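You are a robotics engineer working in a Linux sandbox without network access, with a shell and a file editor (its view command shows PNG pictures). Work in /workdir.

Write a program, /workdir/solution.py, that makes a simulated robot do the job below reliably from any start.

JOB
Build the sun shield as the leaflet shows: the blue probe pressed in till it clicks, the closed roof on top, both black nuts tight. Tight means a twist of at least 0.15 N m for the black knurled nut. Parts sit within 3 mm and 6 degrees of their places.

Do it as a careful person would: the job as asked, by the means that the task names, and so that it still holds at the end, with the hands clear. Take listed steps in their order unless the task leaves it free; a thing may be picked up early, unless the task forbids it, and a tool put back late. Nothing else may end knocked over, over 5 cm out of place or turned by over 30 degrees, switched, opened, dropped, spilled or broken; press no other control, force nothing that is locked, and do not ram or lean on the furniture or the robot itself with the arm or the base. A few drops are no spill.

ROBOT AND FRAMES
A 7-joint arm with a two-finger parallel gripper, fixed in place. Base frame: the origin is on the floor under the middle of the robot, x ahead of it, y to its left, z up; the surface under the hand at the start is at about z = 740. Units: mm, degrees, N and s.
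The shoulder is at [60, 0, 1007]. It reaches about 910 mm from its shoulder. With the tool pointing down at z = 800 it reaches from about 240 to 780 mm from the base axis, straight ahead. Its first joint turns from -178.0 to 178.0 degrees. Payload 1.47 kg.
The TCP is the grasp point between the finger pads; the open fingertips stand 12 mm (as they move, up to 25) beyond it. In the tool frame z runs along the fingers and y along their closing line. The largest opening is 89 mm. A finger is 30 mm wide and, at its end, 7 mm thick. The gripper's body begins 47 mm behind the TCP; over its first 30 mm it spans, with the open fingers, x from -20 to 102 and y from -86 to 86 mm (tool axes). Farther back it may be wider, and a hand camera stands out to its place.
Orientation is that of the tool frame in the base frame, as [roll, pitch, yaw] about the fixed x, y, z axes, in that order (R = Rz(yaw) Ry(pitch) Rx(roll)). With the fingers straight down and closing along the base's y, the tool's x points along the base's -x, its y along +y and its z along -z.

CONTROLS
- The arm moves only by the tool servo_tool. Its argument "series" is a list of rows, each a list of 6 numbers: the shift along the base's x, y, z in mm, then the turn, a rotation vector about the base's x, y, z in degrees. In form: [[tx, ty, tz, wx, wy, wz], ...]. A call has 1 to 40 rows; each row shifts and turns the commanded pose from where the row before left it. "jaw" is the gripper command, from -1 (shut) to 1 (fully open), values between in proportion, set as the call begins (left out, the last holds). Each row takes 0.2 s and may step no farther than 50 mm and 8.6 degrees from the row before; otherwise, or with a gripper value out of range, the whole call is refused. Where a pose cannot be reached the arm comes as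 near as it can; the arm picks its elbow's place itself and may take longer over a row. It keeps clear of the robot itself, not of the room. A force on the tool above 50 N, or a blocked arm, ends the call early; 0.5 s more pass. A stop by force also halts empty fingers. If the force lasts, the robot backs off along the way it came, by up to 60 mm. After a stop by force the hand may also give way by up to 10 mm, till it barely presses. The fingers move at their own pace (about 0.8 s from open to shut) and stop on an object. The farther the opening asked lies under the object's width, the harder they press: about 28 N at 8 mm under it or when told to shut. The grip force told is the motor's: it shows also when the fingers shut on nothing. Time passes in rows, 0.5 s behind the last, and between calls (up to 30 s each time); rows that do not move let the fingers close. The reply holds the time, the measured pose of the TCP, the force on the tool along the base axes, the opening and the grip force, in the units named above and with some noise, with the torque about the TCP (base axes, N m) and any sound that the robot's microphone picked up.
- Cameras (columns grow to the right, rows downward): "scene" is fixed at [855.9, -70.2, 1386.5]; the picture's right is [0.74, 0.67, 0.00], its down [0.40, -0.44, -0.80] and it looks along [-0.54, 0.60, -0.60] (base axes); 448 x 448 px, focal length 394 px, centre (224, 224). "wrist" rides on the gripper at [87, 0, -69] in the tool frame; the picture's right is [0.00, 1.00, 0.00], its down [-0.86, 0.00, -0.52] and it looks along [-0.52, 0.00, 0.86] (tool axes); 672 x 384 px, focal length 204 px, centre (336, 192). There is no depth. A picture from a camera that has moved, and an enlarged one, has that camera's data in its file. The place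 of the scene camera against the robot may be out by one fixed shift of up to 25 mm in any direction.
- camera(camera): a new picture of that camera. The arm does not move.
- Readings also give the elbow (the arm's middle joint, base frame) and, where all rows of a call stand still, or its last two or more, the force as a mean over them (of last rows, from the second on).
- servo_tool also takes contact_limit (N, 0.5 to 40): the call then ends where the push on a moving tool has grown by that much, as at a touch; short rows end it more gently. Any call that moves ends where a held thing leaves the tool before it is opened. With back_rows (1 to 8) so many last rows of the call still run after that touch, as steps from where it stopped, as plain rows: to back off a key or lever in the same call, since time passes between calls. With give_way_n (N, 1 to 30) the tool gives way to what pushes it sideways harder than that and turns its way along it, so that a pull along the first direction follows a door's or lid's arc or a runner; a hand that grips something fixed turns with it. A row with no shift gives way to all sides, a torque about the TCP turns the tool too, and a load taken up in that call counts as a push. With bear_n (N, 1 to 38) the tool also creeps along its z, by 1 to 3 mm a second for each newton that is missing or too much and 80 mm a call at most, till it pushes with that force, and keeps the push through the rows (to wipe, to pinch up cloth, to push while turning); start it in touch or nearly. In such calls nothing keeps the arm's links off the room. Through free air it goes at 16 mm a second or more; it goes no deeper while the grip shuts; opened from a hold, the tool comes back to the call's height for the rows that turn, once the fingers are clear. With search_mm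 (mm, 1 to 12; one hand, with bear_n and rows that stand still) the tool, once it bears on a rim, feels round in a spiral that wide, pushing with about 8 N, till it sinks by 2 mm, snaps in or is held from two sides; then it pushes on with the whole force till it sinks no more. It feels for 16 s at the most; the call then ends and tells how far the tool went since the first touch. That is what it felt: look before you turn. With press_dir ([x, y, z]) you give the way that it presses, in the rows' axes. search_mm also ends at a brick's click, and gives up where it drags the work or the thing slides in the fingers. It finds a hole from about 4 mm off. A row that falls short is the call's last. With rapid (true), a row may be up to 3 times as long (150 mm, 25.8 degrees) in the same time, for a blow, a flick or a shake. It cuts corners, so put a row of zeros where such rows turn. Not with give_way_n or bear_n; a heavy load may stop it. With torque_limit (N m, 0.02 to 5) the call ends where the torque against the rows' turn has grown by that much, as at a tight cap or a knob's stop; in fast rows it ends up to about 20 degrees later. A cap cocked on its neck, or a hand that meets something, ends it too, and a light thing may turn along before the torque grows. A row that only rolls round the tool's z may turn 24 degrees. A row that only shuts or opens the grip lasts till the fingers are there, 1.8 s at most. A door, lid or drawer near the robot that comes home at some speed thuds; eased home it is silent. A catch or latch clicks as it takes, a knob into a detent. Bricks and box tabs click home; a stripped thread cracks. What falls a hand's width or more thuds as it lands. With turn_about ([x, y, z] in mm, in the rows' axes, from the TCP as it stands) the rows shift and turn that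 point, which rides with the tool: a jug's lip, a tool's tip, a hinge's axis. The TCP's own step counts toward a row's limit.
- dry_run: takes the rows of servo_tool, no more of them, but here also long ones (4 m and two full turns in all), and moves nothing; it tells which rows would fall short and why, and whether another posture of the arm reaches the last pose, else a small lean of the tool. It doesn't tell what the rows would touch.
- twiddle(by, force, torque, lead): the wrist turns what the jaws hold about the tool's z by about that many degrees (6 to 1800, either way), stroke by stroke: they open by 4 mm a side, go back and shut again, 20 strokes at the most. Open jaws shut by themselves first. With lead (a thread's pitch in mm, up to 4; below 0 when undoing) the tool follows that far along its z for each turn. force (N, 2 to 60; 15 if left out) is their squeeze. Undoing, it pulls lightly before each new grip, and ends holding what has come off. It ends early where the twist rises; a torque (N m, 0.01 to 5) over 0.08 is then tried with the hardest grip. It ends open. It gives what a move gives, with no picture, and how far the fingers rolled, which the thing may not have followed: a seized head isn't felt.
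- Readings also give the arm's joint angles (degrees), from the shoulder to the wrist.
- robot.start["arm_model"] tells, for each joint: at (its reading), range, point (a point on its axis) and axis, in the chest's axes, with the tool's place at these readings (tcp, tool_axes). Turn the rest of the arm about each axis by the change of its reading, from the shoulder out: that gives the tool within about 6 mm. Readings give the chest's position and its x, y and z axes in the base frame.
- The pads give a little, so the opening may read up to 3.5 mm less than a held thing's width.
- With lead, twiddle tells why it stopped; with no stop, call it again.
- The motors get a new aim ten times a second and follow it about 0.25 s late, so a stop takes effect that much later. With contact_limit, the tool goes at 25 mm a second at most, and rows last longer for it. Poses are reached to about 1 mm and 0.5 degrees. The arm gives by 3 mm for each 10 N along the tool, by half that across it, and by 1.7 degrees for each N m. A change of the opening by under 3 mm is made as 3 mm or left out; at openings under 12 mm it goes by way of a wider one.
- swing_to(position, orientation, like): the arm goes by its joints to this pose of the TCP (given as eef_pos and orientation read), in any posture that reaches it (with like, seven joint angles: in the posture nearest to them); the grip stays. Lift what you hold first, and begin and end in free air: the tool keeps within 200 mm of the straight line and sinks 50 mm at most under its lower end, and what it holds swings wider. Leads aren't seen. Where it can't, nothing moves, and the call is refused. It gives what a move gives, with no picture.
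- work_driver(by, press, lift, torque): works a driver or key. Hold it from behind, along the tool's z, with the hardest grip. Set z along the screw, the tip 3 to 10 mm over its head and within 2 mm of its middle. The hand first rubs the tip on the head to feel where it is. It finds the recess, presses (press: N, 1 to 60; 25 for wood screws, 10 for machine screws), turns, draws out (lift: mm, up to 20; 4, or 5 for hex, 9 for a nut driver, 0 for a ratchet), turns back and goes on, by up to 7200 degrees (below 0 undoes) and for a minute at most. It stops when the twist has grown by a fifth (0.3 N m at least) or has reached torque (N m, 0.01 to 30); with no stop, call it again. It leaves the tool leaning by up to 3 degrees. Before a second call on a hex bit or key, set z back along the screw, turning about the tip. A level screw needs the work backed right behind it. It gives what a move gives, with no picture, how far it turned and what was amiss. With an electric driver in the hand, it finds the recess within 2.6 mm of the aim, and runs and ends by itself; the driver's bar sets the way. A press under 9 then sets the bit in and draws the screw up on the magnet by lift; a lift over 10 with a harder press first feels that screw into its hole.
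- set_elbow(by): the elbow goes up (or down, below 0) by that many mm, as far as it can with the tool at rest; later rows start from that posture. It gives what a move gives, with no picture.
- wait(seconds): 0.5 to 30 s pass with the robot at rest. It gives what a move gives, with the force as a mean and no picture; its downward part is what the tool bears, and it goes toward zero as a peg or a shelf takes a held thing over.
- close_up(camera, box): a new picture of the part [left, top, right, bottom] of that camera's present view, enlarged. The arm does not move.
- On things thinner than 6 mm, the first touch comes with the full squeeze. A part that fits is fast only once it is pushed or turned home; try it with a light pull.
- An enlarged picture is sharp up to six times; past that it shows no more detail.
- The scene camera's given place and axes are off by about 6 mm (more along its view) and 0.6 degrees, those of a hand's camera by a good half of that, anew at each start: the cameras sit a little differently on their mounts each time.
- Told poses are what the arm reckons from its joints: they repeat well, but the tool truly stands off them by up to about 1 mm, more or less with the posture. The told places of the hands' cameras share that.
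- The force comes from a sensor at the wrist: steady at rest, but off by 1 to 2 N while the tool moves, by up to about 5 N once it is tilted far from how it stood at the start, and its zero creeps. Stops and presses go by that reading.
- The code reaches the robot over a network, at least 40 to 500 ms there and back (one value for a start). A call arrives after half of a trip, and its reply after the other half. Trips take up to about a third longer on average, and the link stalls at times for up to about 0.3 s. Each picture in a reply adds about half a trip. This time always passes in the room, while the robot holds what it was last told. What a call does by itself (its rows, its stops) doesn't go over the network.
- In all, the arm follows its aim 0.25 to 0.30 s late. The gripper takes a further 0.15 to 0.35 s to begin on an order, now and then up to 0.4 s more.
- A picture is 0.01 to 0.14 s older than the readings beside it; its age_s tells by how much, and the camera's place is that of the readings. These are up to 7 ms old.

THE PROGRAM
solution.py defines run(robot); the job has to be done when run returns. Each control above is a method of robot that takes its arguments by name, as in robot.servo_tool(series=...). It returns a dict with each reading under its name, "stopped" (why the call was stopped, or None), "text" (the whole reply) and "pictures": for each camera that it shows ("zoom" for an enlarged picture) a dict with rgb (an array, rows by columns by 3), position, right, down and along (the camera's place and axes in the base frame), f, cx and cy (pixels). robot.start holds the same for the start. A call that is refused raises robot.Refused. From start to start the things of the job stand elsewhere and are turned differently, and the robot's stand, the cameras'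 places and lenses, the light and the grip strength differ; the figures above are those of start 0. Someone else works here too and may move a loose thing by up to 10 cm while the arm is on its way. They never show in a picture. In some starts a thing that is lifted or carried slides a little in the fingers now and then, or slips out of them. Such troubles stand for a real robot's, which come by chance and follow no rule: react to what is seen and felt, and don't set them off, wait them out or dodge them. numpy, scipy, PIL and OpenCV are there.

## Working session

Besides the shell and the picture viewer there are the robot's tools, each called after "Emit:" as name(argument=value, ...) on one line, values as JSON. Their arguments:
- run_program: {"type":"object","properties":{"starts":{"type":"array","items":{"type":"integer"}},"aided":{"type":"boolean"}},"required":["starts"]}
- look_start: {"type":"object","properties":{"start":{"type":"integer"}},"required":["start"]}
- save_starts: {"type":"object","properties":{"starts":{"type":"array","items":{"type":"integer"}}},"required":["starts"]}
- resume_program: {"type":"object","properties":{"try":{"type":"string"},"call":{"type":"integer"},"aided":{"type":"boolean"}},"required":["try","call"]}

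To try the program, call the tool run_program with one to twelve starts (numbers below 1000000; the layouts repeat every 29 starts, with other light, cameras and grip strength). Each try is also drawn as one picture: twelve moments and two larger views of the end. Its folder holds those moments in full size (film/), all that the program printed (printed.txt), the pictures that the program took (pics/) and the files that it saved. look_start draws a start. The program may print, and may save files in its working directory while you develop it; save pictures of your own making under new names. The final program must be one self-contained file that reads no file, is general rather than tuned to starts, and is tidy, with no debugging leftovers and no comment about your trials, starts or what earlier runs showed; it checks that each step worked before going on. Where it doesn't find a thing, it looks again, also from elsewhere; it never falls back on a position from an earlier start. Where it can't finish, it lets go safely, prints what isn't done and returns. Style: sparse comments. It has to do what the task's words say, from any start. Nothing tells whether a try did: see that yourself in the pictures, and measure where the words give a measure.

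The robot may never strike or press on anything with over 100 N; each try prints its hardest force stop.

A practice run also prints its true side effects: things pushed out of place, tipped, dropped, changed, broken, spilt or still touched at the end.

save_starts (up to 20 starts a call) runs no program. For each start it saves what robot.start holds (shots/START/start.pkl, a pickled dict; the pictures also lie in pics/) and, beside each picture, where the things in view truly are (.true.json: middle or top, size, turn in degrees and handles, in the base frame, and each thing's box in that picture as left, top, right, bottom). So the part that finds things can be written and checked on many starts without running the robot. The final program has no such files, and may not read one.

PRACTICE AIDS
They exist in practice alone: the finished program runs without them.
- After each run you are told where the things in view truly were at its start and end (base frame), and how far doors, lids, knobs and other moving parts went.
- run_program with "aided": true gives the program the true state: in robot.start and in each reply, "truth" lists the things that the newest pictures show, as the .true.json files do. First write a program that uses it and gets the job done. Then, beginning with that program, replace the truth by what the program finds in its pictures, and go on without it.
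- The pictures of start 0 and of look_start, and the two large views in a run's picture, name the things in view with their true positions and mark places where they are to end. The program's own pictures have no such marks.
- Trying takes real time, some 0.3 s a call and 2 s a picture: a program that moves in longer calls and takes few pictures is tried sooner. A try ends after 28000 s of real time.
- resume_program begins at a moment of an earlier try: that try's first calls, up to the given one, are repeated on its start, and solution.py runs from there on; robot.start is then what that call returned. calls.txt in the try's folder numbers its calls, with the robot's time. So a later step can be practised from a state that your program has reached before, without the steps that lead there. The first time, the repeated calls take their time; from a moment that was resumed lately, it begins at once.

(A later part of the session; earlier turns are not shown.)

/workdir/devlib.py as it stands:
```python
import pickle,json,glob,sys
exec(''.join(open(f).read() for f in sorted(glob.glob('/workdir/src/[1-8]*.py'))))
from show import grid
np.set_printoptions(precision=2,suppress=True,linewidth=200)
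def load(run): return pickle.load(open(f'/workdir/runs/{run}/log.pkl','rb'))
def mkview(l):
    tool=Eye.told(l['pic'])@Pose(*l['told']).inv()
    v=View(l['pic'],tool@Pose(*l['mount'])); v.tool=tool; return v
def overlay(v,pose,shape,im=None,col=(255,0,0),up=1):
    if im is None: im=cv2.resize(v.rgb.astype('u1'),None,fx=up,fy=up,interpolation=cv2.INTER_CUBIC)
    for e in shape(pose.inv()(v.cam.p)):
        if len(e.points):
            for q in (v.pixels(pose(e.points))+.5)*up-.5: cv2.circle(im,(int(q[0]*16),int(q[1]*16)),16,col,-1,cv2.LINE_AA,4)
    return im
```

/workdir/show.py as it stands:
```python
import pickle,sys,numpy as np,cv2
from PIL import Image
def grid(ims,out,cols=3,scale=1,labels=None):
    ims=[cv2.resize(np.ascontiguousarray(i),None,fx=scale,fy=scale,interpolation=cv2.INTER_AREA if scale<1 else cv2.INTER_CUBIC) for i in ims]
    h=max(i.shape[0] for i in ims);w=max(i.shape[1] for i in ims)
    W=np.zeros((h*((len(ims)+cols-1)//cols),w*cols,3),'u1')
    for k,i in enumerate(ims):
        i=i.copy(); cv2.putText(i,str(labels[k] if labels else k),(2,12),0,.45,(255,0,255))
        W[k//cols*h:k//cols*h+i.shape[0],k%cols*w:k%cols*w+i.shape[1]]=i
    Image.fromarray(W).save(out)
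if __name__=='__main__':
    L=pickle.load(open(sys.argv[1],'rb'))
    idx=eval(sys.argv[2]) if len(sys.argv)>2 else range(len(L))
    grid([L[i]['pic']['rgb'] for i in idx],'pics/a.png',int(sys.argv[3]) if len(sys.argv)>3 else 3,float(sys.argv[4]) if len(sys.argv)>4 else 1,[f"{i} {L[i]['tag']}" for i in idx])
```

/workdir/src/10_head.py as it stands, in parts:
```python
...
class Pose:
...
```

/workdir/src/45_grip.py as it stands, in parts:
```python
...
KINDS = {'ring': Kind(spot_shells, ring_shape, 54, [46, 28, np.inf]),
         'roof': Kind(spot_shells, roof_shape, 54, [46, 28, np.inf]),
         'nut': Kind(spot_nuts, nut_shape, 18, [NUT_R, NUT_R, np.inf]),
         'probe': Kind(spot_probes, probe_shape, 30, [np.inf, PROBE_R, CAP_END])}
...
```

Emit:
run_program(starts=[2,8], aided=true)

```text
start 2: the program crashed; ended at 404 s after 236 calls; force stops 0; side effects: sh probe is still touched; picture: runs/012_start2/film.png
truly, at the start (base frame, mm): white louvre ring middle [140.0, 420.0, 749.0], turned 149.0 degrees; white louvre ring middle [180.0, 601.0, 749.0], turned 70.0 degrees; white louvre ring middle [450.0, 487.0, 749.0], turned 133.0 degrees; white shield roof middle [214.0, 306.0, 749.0], turned 105.0 degrees; blue air probe middle [458.0, 304.0, 747.0], turned 105.0 degrees; black knurled nut middle [224.0, 503.0, 747.0], turned -131.0 degrees; black knurled nut middle [397.0, 223.0, 747.0], turned -155.0 degrees; wooden probe holder middle [327.0, 260.0, 747.0], turned -45.0 degrees; shield stand middle [313.0, 423.0, 805.0], turned -45.0 degrees
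truly, at the end (base frame, mm): white louvre ring middle [140.0, 420.0, 749.0], turned 149.0 degrees; white louvre ring middle [180.0, 601.0, 749.0], turned 70.0 degrees; white louvre ring middle [450.0, 487.0, 749.0], turned 133.0 degrees; white shield roof middle [214.0, 306.0, 749.0], turned 105.0 degrees; blue air probe middle [254.0, 365.0, 937.0], turned -51.0 degrees; black knurled nut middle [224.0, 503.0, 747.0], turned -131.0 degrees; black knurled nut middle [397.0, 223.0, 747.0], turned -155.0 degrees; shield stand middle [313.0, 423.0, 805.0], turned -45.0 degrees; wooden probe holder middle [327.0, 260.0, 747.0], turned -45.0 degrees; scrap tray middle [223.0, 753.0, 754.0], turned -45.0 degrees
e; trying again.
284.6 put down [531.04 423.16 770.35] [ 0.56  0.04 -0.35]
293.4 locate probe [535.02 410.74 747.61] [-0.2  -0.29  0.  ] 1.0
293.4 grip probe 15 True 0 1.5 106.29103596568851
303.0 locate probe [534.74 411.3  747.61] [-0.28  0.56  0.  ] 0.9770114942528736
305.4 locate probe [534.8  411.16 747.61] [ 0.06 -0.13  0.  ] 0.9540229885057471
307.6 locate probe [534.61 411.49 747.61] [-0.19  0.33  0.  ] 0.8181818181818182
315.3 track [-0.08  0.14  0.  ] 0.033112377536639315 0.9693877551020408
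315.3 held [-0.85  0.24 23.83] [ 2.06  0.48 -1.14  0.02 -4.36  0.02] 0.36363636363636365
probe: the probe sits badly in the fingers; trying again.
328.8 put down [470.72 400.96 770.35] [-0.02  0.44  0.05]
338.0 locate probe [474.01 388.98 747.61] [-0.25 -0.21  0.  ] 1.0
338.0 grip probe 15 True 0 2.6 106.11988978725446
348.1 locate probe [473.59 388.89 747.61] [-0.43 -0.09  0.  ] 0.9770114942528736
350.4 locate probe [473.54 388.91 747.61] [-0.05  0.02  0.  ] 0.9540229885057471
352.6 locate probe [473.49 388.98 747.61] [-0.05  0.07  0.  ] 0.8522727272727273
360.1 track [0.23 0.01 0.  ] 0.08733661906978796 0.9693877551020408
360.1 held [-2.05  0.37 23.79] [ 0.89  0.34 -1.41  0.04  2.56  0.03] 0.3181818181818182
probe: the probe sits badly in the fingers; trying again.
373.3 put down [526.78 423.13 770.35] [ 0.22 -0.03 -0.25]
382.0 locate probe [530.34 411.02 747.61] [-1.09  0.99  0.  ] 1.0
382.0 grip probe 15 True 0 1.4 106.14603348267454
391.6 locate probe [529.96 410.82 747.61] [-0.38 -0.2   0.  ] 0.9770114942528736
393.9 locate probe [530.   411.12 747.61] [0.05 0.3  0.  ] 0.9425287356321839
396.0 locate probe [530.03 411.   747.61] [ 0.03 -0.12  0.  ] 0.8295454545454546
403.7 track [-0.32 -0.18  0.  ] -0.08042797324588946 0.9693877551020408
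403.7 held [-1.75  0.45 23.87] [ 1.    0.04 -1.73 -0.03  3.75 -0.03] 0.4090909090909091
probe: the arm cannot swing to a pose; trying again.
Traceback (most recent call last):
  File "solution.py", line 1117, in run
    job.build()
    ~~~~~~~~~^^
  File "solution.py", line 1080, in build
    self.attempt('probe', self.insert_probe)
    ~~~~~~~~~~~~^^^^^^^^^^^^^^^^^^^^^^^^^^^^
  File "solution.py", line 1076, in attempt
    raise GiveUp('too many attempts failed')
<run_path>.GiveUp: too many attempts failed

start 8: the program crashed; ended at 299 s after 210 calls; force stops 0; side effects: none; picture: runs/012_start8/film.png
truly, at the start (base frame, mm): white louvre ring middle [283.0, 480.0, 749.0], turned -78.0 degrees; white louvre ring middle [584.0, 545.0, 749.0], turned 169.0 degrees; white louvre ring middle [331.0, 658.0, 749.0], turned 89.0 degrees; white shield roof middle [541.0, 407.0, 749.0], turned 157.0 degrees; blue air probe middle [644.0, 403.0, 747.0], turned -71.0 degrees; black knurled nut middle [552.0, 633.0, 747.0], turned -87.0 degrees; black knurled nut middle [561.0, 302.0, 747.0], turned 7.0 degrees
truly, at the end (base frame, mm): white louvre ring middle [283.0, 480.0, 749.0], turned -78.0 degrees; white louvre ring middle [584.0, 545.0, 749.0], turned 169.0 degrees; white louvre ring middle [331.0, 658.0, 749.0], turned 89.0 degrees; white shield roof middle [541.0, 407.0, 749.0], turned 157.0 degrees; blue air probe middle [454.0, 494.0, 811.0], turned -89.0 degrees; black knurled nut middle [552.0, 633.0, 747.0], turned -87.0 degrees; black knurled nut middle [561.0, 302.0, 747.0], turned 7.0 degrees; black clamp knob middle [247.0, 940.0, 849.0], turned -45.0 degrees; orange battery cover middle [247.0, 940.0, 829.0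], turned -45.0 degrees
.  ] 0.5747126436781609
215.0 enter (0, -1.1, 0) [ 1.03 -1.21 75.8 ] [-0.34 -2.35  0.58]
215.8 held [-1.8   0.23 23.97] [-0.1   0.01 -0.05 -0.04 -1.58 -0.05] 0.5681818181818182
218.8 enter (1.1, 0, 0) [ 0.66 -0.23 76.66] [-0.14 -0.15 -0.02]
219.6 held [-3.45  0.27 24.44] [-1.65  0.04  0.46 -0.   -0.72 -0.  ] 0.6022727272727273
222.5 enter (-1.1, 0, 0) [-1.47  0.26 76.23] [-0.24 -0.25  0.38]
223.3 held [-3.66  0.28 24.68] [-0.2   0.02  0.24 -0.03 -0.09 -0.03] 0.6022727272727273
228.7 enter (0, 0, 1.2) [-0.06  0.04 75.55] [-0.24 -0.45  0.58]
229.6 held [-3.87  0.29 24.89] [-0.21  0.    0.22 -0.01 -0.11 -0.02] 0.5909090909090909
233.3 enter (0, 0, -1.2) [ 0.03  0.19 75.03] [-0.44 -0.35  0.48]
234.2 held [-3.69  0.32 24.69] [ 0.18  0.03 -0.2  -0.03  0.11 -0.04] 0.5747126436781609
237.1 enter (1.4, 1.4, 0) [ 1.71  2.08 76.05] [-0.04 -0.35  0.58]
237.9 held [-3.67  0.31 24.59] [ 0.03 -0.01 -0.1  -0.01 -0.1  -0.01] 0.6022727272727273
240.7 enter (-1.4, -1.4, 0) [-1.42 -0.83 75.89] [ 0.26 -0.15  1.08]
241.6 held [-3.84  0.31 24.89] [-0.17 -0.    0.29 -0.01  0.   -0.01] 0.6136363636363636
247.5 enter (1.4, -1.4, 0) [ 1.12 -0.97 73.78] [-0.34 -0.25  1.28]
252.5 sink [ 1.34 -0.75 72.22] [ 0.09 -0.05  0.16]
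252.5 held [-3.83  0.3  24.57] [ 0.01 -0.02 -0.32  0.01 -1.85  0.01] 0.6590909090909091
258.3 sink [ 1.03 -1.02 70.41] [0.47 0.5  1.4 ]
258.3 held [-3.71  0.3  24.35] [ 0.12  0.   -0.21 -0.   -0.48 -0.  ] 0.625
[]
261.2 seated? probe [ 0.79 -0.25 71.55] [ 0.19  0.56 -0.  ] 0.9770114942528736
274.6 press 4 [-0.2   0.6  98.43] [-0.4 -0.2  0.6] []
277.4 press 15 [ 0.76  4.61 97.53] [-0.3  0.2 -0.2] ['heard: snap']
280.8 press 30 [-0.58  8.88 94.14] [-1.6 -1.8 17.8] ['heard: snap']
probe: a move fell short; trying again.
Traceback (most recent call last):
  File "solution.py", line 1117, in run
    job.build()
    ~~~~~~~~~^^
  File "solution.py", line 1080, in build
    self.attempt('probe', self.insert_probe)
    ~~~~~~~~~~~~^^^^^^^^^^^^^^^^^^^^^^^^^^^^
  File "solution.py", line 1072, in attempt
    if action():
       ~~~~~~^^
  File "solution.py", line 1000, in insert_probe
    hand.fetch('probe')
    ~~~~~~~~~~^^^^^^^^^
  File "solution.py", line 840, in fetch
    raise GiveUp(f'no loose {kind} was found')
<run_path>.GiveUp: no loose probe was found
```

```bash
cd /workdir && cat > ov.py <<'EOF'
from devlib import *
L=load(sys.argv[1]); idx=eval(sys.argv[2]); ims=[]
for i in idx:
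    l=L[i]; im=l['pic']['rgb']
    if 'fit' in l: k,p,R=l['fit']; im=overlay(mkview(l),Pose(p,R),KINDS[k].shape)
    ims.append(im)
grid(ims,'pics/a.png',int(sys.argv[3]) if len(sys.argv)>3 else 3,float(sys.argv[4]) if len(sys.argv)>4 else .7,[f"{i} {L[i]['tag']}" for i in idx])
EOF
head -75 runs/012_start8/printed.txt | cut -c1-150; head -40 runs/012_start2/printed.txt | cut -c1-150; python3 ov.py 012_start8 "[i for i,l in enumerate(L) if 'fit' in l][-6:]" 2 1
```

```text
28.0 calibrate [ 0.37  1.46 -6.35  0.32  0.11  0.21  2.77  3.4   0.16  0.11] 0.8904024767801858 4
28.0 stand [453.36 494.04 740.16] -44.88577994067988
32.0 locate probe [642.54 407.59 747.66] [-0.83  2.55  0.  ] 1.0
32.0 grip probe 15 True 0 8.4 -71.0716417312199
42.1 locate probe [642.73 407.26 747.66] [ 0.2  -0.33  0.  ] 0.8636363636363636
44.4 locate probe [643.04 406.99 747.66] [ 0.31 -0.27  0.  ] 0.6511627906976745
46.4 locate probe [642.38 409.09 747.66] [-0.67  2.09  0.  ] 0.4772727272727273
54.0 track [-0.32  0.35  0.  ] -0.01987932740001952 0.9744897959183674
54.0 held [-2.2  -0.12 23.88] [ 2.67  0.38 -2.05 -0.02  0.17 -0.01] 0.29069767441860467
probe: the probe sits badly in the fingers; trying again.
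66.7 put down [425.58 378.35 770.39] [0.22 0.35 0.01]
75.4 locate probe [413.85 388.13 747.66] [-1.54  1.61  0.  ] 1.0
75.4 grip probe 15 True 0 2.6 -70.51209509150962
85.2 locate probe [414.76 388.09 747.66] [ 0.91 -0.04  0.  ] 0.9655172413793104
87.4 locate probe [414.63 388.79 747.66] [-0.13  0.7   0.  ] 0.6896551724137931
89.4 locate probe [414.31 388.83 747.66] [-0.31  0.04  0.  ] 0.48863636363636365
96.9 track [0.24 0.02 0.  ] 0.11720040095616469 0.9744897959183674
96.9 held [-1.71  0.07 22.96] [ 1.27  0.01 -2.66 -0.02  0.34 -0.01] 0.27586206896551724
probe: the probe sits badly in the fingers; trying again.
110.6 put down [343.6  538.55 770.39] [-0.2   0.35 -0.69]
119.6 locate probe [355.52 542.22 747.66] [1.95 0.86 0.  ] 1.0
119.6 grip probe 15 True 0 3.0 -162.00806567576424
129.9 locate probe [355.1  541.63 747.66] [-0.42 -0.59  0.  ] 0.9885057471264368
132.1 locate probe [355.58 541.73 747.66] [0.48 0.09 0.  ] 0.9545454545454546
134.1 locate probe [355.82 541.79 747.66] [0.24 0.06 0.  ] 0.5681818181818182
142.7 track [ 0.16 -0.19  0.  ] -0.01724739693037236 0.9693877551020408
142.7 held [-1.55  0.13 22.96] [ 2.27  0.19 -2.62  0.    0.79  0.  ] 0.3103448275862069
probe: the probe sits badly in the fingers; trying again.
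156.2 put down [255.74 574.56 770.39] [-0.14 -0.06 -0.59]
164.7 locate probe [267.82 578.36 747.66] [2.26 1.24 0.  ] 1.0
164.7 grip probe 15 True 0 4.5 -162.4671427679175
174.8 locate probe [267.57 577.84 747.66] [-0.25 -0.52  0.  ] 0.9772727272727273
177.0 locate probe [267.48 577.64 747.66] [-0.08 -0.2   0.  ] 0.9540229885057471
179.0 locate probe [268.07 577.94 747.66] [0.58 0.29 0.  ] 0.5465116279069767
186.8 track [-0.36 -0.01  0.  ] -0.020836487060250874 0.9693877551020408
186.8 held [ 0.37  0.02 21.71] [ 3.79  0.01 -3.75 -0.04  2.04 -0.04] 0.47126436781609193
196.3 held [ 2.73  0.26 19.12] [ 2.36  0.24 -2.59  0.    1.59  0.  ] 0.4772727272727273
201.5 enter (0, 0, 0) [-0.14  2.7  83.02] [ 0.16 -0.05  1.08]
202.4 held [ 1.55  0.42 20.66] [-1.18  0.16  1.54  0.02 -5.93  0.02] 0.5057471264367817
207.2 enter (0, 0, 0) [ 0.53 -0.39 80.86] [-0.24  0.15  1.78]
208.0 held [-1.    0.24 23.26] [-2.56 -0.18  2.6  -0.03 -2.32 -0.03] 0.5402298850574713
210.7 enter (0, 1.1, 0) [ 0.39  1.29 77.61] [ 0.06 -0.45  0.88]
211.5 held [-1.71  0.22 24.02] [-0.7  -0.02  0.75 -0.   -0.45 -0.  ] 0.5747126436781609
215.0 enter (0, -1.1, 0) [ 1.03 -1.21 75.8 ] [-0.34 -2.35  0.58]
215.8 held [-1.8   0.23 23.97] [-0.1   0.01 -0.05 -0.04 -1.58 -0.05] 0.5681818181818182
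218.8 enter (1.1, 0, 0) [ 0.66 -0.23 76.66] [-0.14 -0.15 -0.02]
219.6 held [-3.45  0.27 24.44] [-1.65  0.04  0.46 -0.   -0.72 -0.  ] 0.6022727272727273
222.5 enter (-1.1, 0, 0) [-1.47  0.26 76.23] [-0.24 -0.25  0.38]
223.3 held [-3.66  0.28 24.68] [-0.2   0.02  0.24 -0.03 -0.09 -0.03] 0.6022727272727273
228.7 enter (0, 0, 1.2) [-0.06  0.04 75.55] [-0.24 -0.45  0.58]
229.6 held [-3.87  0.29 24.89] [-0.21  0.    0.22 -0.01 -0.11 -0.02] 0.5909090909090909
233.3 enter (0, 0, -1.2) [ 0.03  0.19 75.03] [-0.44 -0.35  0.48]
234.2 held [-3.69  0.32 24.69] [ 0.18  0.03 -0.2  -0.03  0.11 -0.04] 0.5747126436781609
237.1 enter (1.4, 1.4, 0) [ 1.71  2.08 76.05] [-0.04 -0.35  0.58]
237.9 held [-3.67  0.31 24.59] [ 0.03 -0.01 -0.1  -0.01 -0.1  -0.01] 0.6022727272727273
240.7 enter (-1.4, -1.4, 0) [-1.42 -0.83 75.89] [ 0.26 -0.15  1.08]
241.6 held [-3.84  0.31 24.89] [-0.17 -0.    0.29 -0.01  0.   -0.01] 0.6136363636363636
247.5 enter (1.4, -1.4, 0) [ 1.12 -0.97 73.78] [-0.34 -0.25  1.28]
252.5 sink [ 1.34 -0.75 72.22] [ 0.09 -0.05  0.16]
252.5 held [-3.83  0.3  24.57] [ 0.01 -0.02 -0.32  0.01 -1.85  0.01] 0.6590909090909091
258.3 sink [ 1.03 -1.02 70.41] [0.47 0.5  1.4 ]
258.3 held [-3.71  0.3  24.35] [ 0.12  0.   -0.21 -0.   -0.48 -0.  ] 0.625
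[]
261.2 seated? probe [ 0.79 -0.25 71.55] [ 0.19  0.56 -0.  ] 0.9770114942528736
274.6 press 4 [-0.2   0.6  98.43] [-0.4 -0.2  0.6] []
277.4 press 15 [ 0.76  4.61 97.53] [-0.3  0.2 -0.2] ['heard: snap']
280.8 press 30 [-0.58  8.88 94.14] [-1.6 -1.8 17.8] ['heard: snap']
probe: a move fell short; trying again.
Traceback (most recent call last):
  File "solution.py", line 1117, in run
    job.build()
30.2 calibrate [ 0.13 -1.08 -2.53  0.28  0.48 -0.1   2.15  4.37  0.11 -0.02] 0.8856110776640578 4
30.2 stand [312.21 423.17 740.11] -45.01531456083304
34.6 locate probe [458.42 300.86 747.61] [-0.79  0.69  0.  ] 1.0
34.6 grip probe 15 True 0 1.5 104.93074905235551
44.5 locate probe [458.07 300.7  747.61] [-0.35 -0.16  0.  ] 0.9770114942528736
46.9 locate probe [458.3  300.61 747.61] [ 0.23 -0.09  0.  ] 0.9540229885057471
49.0 locate probe [458.28 300.44 747.61] [-0.02 -0.18  0.  ] 0.8522727272727273
56.5 track [0.11 0.06 0.  ] 0.08551034774828281 0.9693877551020408
56.5 held [-1.98  0.5  23.4 ] [ 1.48  0.22 -2.52 -0.05  2.52 -0.04] 0.42045454545454547
probe: the arm cannot swing to a pose; trying again.
70.2 put down [383.44 307.37 770.35] [ 0.26 -0.37 -0.25]
78.7 locate probe [398.83 309.38 747.61] [-1.51  0.25  0.  ] 1.0
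78.7 grip probe 15 False 20 22.4 150.944049229545
89.4 locate probe [399.05 308.82 747.61] [ 0.21 -0.56  0.  ] 1.0
91.7 locate probe [399.25 308.8  747.61] [ 0.21 -0.02  0.  ] 1.0
93.9 locate probe [398.92 308.85 747.61] [-0.33  0.05  0.  ] 1.0
111.2 put down [426.34 367.13 766.54] [0.26 0.27 1.06]
119.3 locate probe [426.66 368.13 747.61] [-0.69  1.    0.  ] 1.0
119.3 grip probe 15 True 0 1.4 105.92660995106986
128.6 locate probe [426.35 367.89 747.61] [-0.3  -0.24  0.  ] 0.9770114942528736
130.9 locate probe [426.12 368.05 747.61] [-0.23  0.16  0.  ] 0.9425287356321839
133.1 locate probe [426.21 368.12 747.61] [0.09 0.07 0.  ] 0.8522727272727273
140.4 track [-0.19  0.05  0.  ] -0.07565704152327157 0.9693877551020408
140.4 held [-1.42  0.16 24.42] [ 1.56  0.52 -1.06 -0.   -5.57 -0.  ] 0.3068181818181818
probe: the probe sits badly in the fingers; trying again.
153.3 put down [482.91 389.08 770.35] [-0.11  0.12 -0.15]
161.0 locate probe [486.36 376.96 747.61] [-0.88  0.66  0.  ] 1.0
161.0 grip probe 15 True 0 2.2 106.06056192379002
170.3 locate probe [486.19 376.9  747.61] [-0.16 -0.05  0.  ] 0.9770114942528736
172.7 locate probe [485.97 376.61 747.61] [-0.23 -0.3   0.  ] 0.9540229885057471
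174.8 locate probe [485.91 377.6  747.61] [-0.06  0.99  0.  ] 0.8863636363636364
182.3 track [0.03 0.   0.  ] -0.022369634249940873 0.9693877551020408
182.3 held [-0.04  0.17 23.38] [ 2.42  0.43 -2.08  0.   -4.25  0.  ] 0.39080459770114945
probe: the probe sits badly in the fingers; trying again.
195.6 put down [534.78 423.24 770.35] [0.02 0.36 0.05]
204.2 locate probe [538.55 411.48 747.61] [-0.71  1.19  0.  ] 1.0
204.2 grip probe 15 True 0 1.5 106.11226681632151
213.9 locate probe [538.13 411.64 747.61] [-0.41  0.17  0.  ] 0.9770114942528736
216.2 locate probe [537.97 411.66 747.61] [-0.16  0.01  0.  ] 0.9545454545454546
218.3 locate probe [537.87 411.56 747.61] [-0.1 -0.1  0. ] 0.8181818181818182
```

View /workdir/pics/a.png

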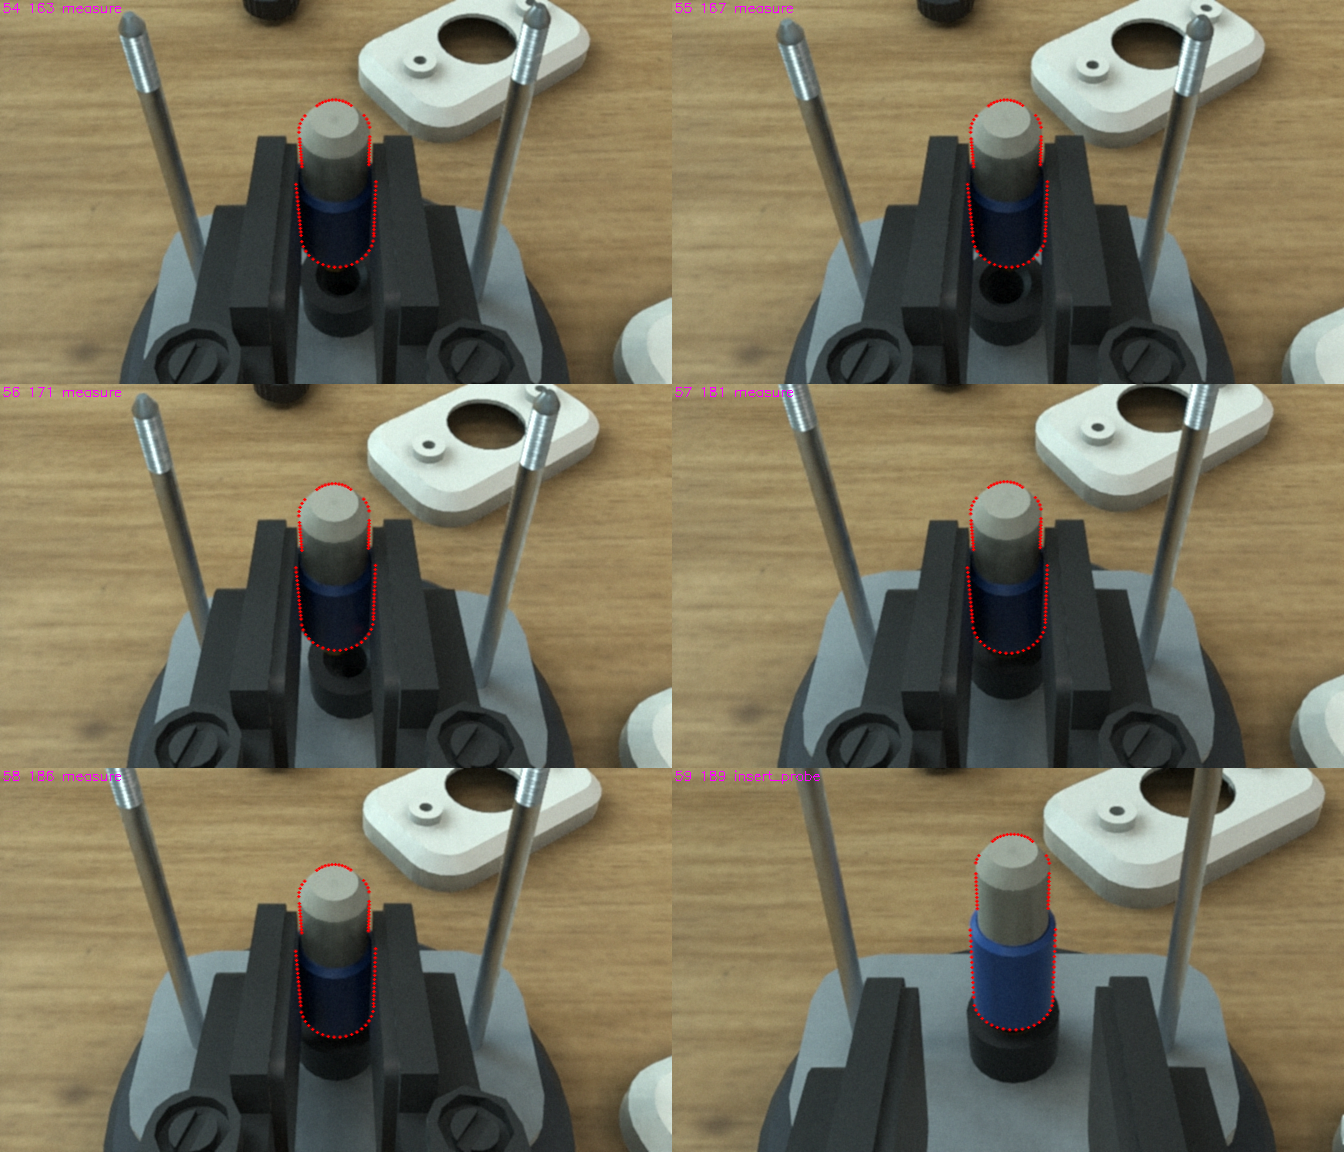

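```bash
cd /workdir && grep -v ' pic ' runs/012_start8/trace.txt | sed -n '118,150p' | cut -c1-400; grep -n -i refus runs/012_start2/calls.txt | head; sed -n '44,52p' runs/012_start2/calls.txt | cut -c1-400
```

```text
175 245.1 servo move<settle<enter  [437.4, 476.3, 829.3] [-175.9, -78.1, 41.4] F [-0.2, -0.4, -0.2] [0.02, -0.03, 0.02] w 14.5 27.3 [ 54  52   2 126  10 -76  -1] 
176 247.5 servo feel<enter<insert_probe {'contact_limit': 4} [436.7, 476.2, 822.7] [-175.8, -78.4, 41.3] F [-0.5, -0.3, 0.9] [0.0, -0.03, -0.01] w 14.5 27.4 [ 54  54   2 125  10 -77  -1] ["stopped in row 6: the force on the tool changed by as much as was asked; the commanded pose now lies on the row's line, as far along as the tool got"]
177 248.7 servo feel<lower<sink {'contact_limit': 5} [437.2, 476.1, 821.0] [-176.2, -77.8, 42.2] F [0.3, 0.1, -1.1] [-0.01, -0.01, 0.04] w 14.5 27.1 [ 54  54   2 125   9 -77  -1] ["stopped in row 3: the force on the tool changed by as much as was asked; the commanded pose now lies on the row's line, as far along as the tool got"]
178 250.0 servo hold_still<lower<sink  [437.2, 476.2, 821.1] [-176.1, -77.8, 42.1] F [0.12, 0.19, -2.3] [-0.04, 0.02, 0.02] w 14.5 26.6 [ 54  54   2 125  10 -77  -1] 
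179 251.2 servo feel<lower<sink {'contact_limit': 5} [437.2, 476.1, 821.3] [-176.1, -77.9, 42.1] F [-0.4, -0.5, -0.3] [-0.01, -0.02, 0.02] w 14.5 26.9 [ 54  54   2 125   9 -77  -1] ["stopped in row 3: the force on the tool changed by as much as was asked; the commanded pose now lies on the row's line, as far along as the tool got"]
180 252.5 servo hold_still<lower<sink  [437.2, 476.1, 821.3] [-176.1, -78.0, 42.1] F [-0.07, -0.1, -0.22] [0.01, -0.03, 0.01] w 14.5 26.8 [ 54  54   2 125   9 -77  -1] 
182 254.3 servo feel<lower<sink {'contact_limit': 12} [436.8, 476.1, 819.3] [-176.0, -78.4, 41.9] F [0.3, 0.8, 0.0] [0.02, -0.06, -0.03] w 14.5 26.9 [ 54  54   2 125  10 -78  -1] ["stopped in row 4: the force on the tool changed by as much as was asked; the commanded pose now lies on the row's line, as far along as the tool got"]
183 255.5 servo hold_still<lower<sink  [437.0, 476.3, 819.6] [-176.4, -77.8, 42.3] F [0.22, 0.64, 0.75] [0.01, -0.04, -0.01] w 14.5 27.2 [ 54  54   2 125  10 -77  -1] 
184 257.1 servo feel<lower<sink {'contact_limit': 12} [436.9, 476.2, 819.2] [-176.2, -78.4, 42.1] F [0.1, 0.4, 1.0] [0.0, -0.03, 0.0] w 14.5 27.3 [ 54  54   2 124  10 -78  -1] ["stopped in row 4: the force on the tool changed by as much as was asked; the commanded pose now lies on the row's line, as far along as the tool got"]
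185 258.3 servo hold_still<lower<sink  [437.0, 476.4, 819.5] [-176.6, -77.8, 42.5] F [0.31, 0.45, 1.02] [0.04, -0.06, 0.02] w 14.5 26.8 [ 54  54   2 125  10 -77  -1] 
187 259.7 servo hold_still<jaws<release {'jaw': -0.46} [436.8, 476.2, 818.6] [-176.6, -77.8, 42.5] F [-0.21, -0.2, 0.59] [-0.01, -0.01, 0.02] w 24.4 0.1 [ 54  54   2 125  10 -77  -1] 
188 261.2 servo move<insert_probe<attempt  [415.7, 455.4, 828.5] [-176.6, -77.8, 42.5] F [-0.6, -0.2, -0.1] [0.02, -0.05, -0.03] w 24.4 0.1 [ 54  51   3 132  10 -80  -1] 
190 263.2 servo move<rise<insert_probe  [415.4, 454.7, 944.8] [-176.6, -77.7, 42.6] F [-0.7, -0.2, 0.0] [0.01, -0.05, -0.05] w 24.4 0.0 [ 54  27   4 142  12 -67  -4] 
191 264.6 servo hold_still<jaws<insert_probe {'jaw': -1.0} [415.6, 454.7, 945.0] [-176.6, -77.8, 42.5] F [-0.6, -0.15, -0.01] [-0.02, -0.02, -0.05] w 0.0 21.8 [ 54  27   4 142  12 -67  -4] 
192 268.2 swing swing<travel<insert_probe  [453.9, 493.7, 944.7] [180.0, 0.0, -44.8] F [-0.2, -0.1, 0.2] [0.01, -0.05, 0.0] w 0.0 21.9 [52 34  0 74  0 72 96] 
193 271.8 servo feel<travel<insert_probe {'contact_limit': 6} [453.5, 493.9, 873.3] [180.0, 0.1, -44.7] F [0.0, -0.1, 0.1] [0.02, -0.01, 0.0] w 0.0 21.5 [52 36  0 81  0 62 96] 
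194 274.6 servo feel<insert_probe<attempt {'contact_limit': 4} [453.6, 494.9, 862.8] [180.0, 0.1, -44.7] F [-0.4, -0.2, 0.6] [0.02, -0.01, 0.0] w 0.0 22.4 [52 37  0 82  0 61 96] ["stopped in row 11: the force on the tool changed by as much as was asked; the commanded pose now lies on the row's line, as far along as the tool got"]
195 277.4 servo feel<insert_probe<attempt {'contact_limit': 15} [456.9, 496.8, 861.9] [-179.2, 0.2, -44.8] F [-0.3, 0.2, -0.2] [-0.02, -0.04, 0.0] w 0.0 22.1 [51 38  0 82  0 60 96] ['heard: snap', "stopped in row 11: the force on the tool changed by as much as was asked; the commanded pose now lies on the row's line, as far along as the tool got"]
196 280.8 servo feel<insert_probe<attempt {'contact_limit': 30} [458.7, 500.5, 858.5] [-178.3, 0.2, -44.7] F [-1.6, -1.8, 17.8] [-0.07, -0.01, 0.0] w 0.0 22.0 [52 38  0 82  0 58 96] 
197 282.2 servo move<rise<insert_probe  [456.3, 497.5, 930.3] [-179.2, 0.2, -44.7] F [-0.1, 0.0, -0.6] [0.01, -0.01, 0.0] w 0.0 22.0 [52 34  0 76  0 69 96] 
198 283.1 servo move<rise<travel  [456.0, 497.7, 944.7] [-179.2, 0.2, -44.7] F [-0.3, 0.1, 0.3] [-0.01, -0.04, 0.0] w 0.0 21.9 [52 34  0 74  0 71 96] 
199 285.8 swing swing<travel<look_down  [412.9, 444.5, 1063.8] [179.9, -15.9, 51.6] F [-0.4, 0.2, -0.2] [-0.02, -0.07, -0.02] w 0.0 22.1 [ 47   5   4 100   0  59   0] 
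201 288.1 swing swing<travel<look_down  [494.2, 546.5, 1062.6] [180.0, -16.0, 51.6] F [-0.2, 0.1, -0.1] [0.0, -0.05, -0.01] w 0.0 21.9 [51 35  0 58  0 72  0] 
203 291.2 swing swing<travel<look_down  [260.1, 570.9, 1063.5] [179.9, -15.8, 70.4] F [-0.4, 0.1, -0.2] [-0.01, -0.06, -0.02] w 0.0 21.8 [68 12  3 91 -1 61  1] 
205 293.9 swing swing<travel<look_down  [514.6, 365.8, 1062.9] [180.0, -16.0, 38.8] F [0.1, 0.1, -0.2] [-0.02, -0.01, -0.01] w 0.0 21.9 [40  8 -1 97  0 59  0] 
207 296.1 swing swing<travel<look_down  [345.2, 358.2, 1063.9] [-179.9, -16.2, 51.2] F [-0.1, 0.2, 0.3] [-0.04, -0.01, -0.01] w 0.0 21.9 [ 52 -17   0 123   0  57   0] 
209 298.9 swing swing<travel<look_down  [77.0, 600.9, 1063.5] [180.0, -16.0, 88.4] F [0.2, -0.3, -0.2] [0.05, 0.03, 0.01] w 0.0 22.1 [86 11  3 92 -1 60  0] 
44 56.9 s close_up
45 60.2 s swing_to
46 66.1 s servo_tool
47 70.2 s servo_tool
48 71.5 s servo_tool
49 73.8 s servo_tool
50 76.3 s swing_to
51 76.5 s camera
52 78.7 s swing_to
```

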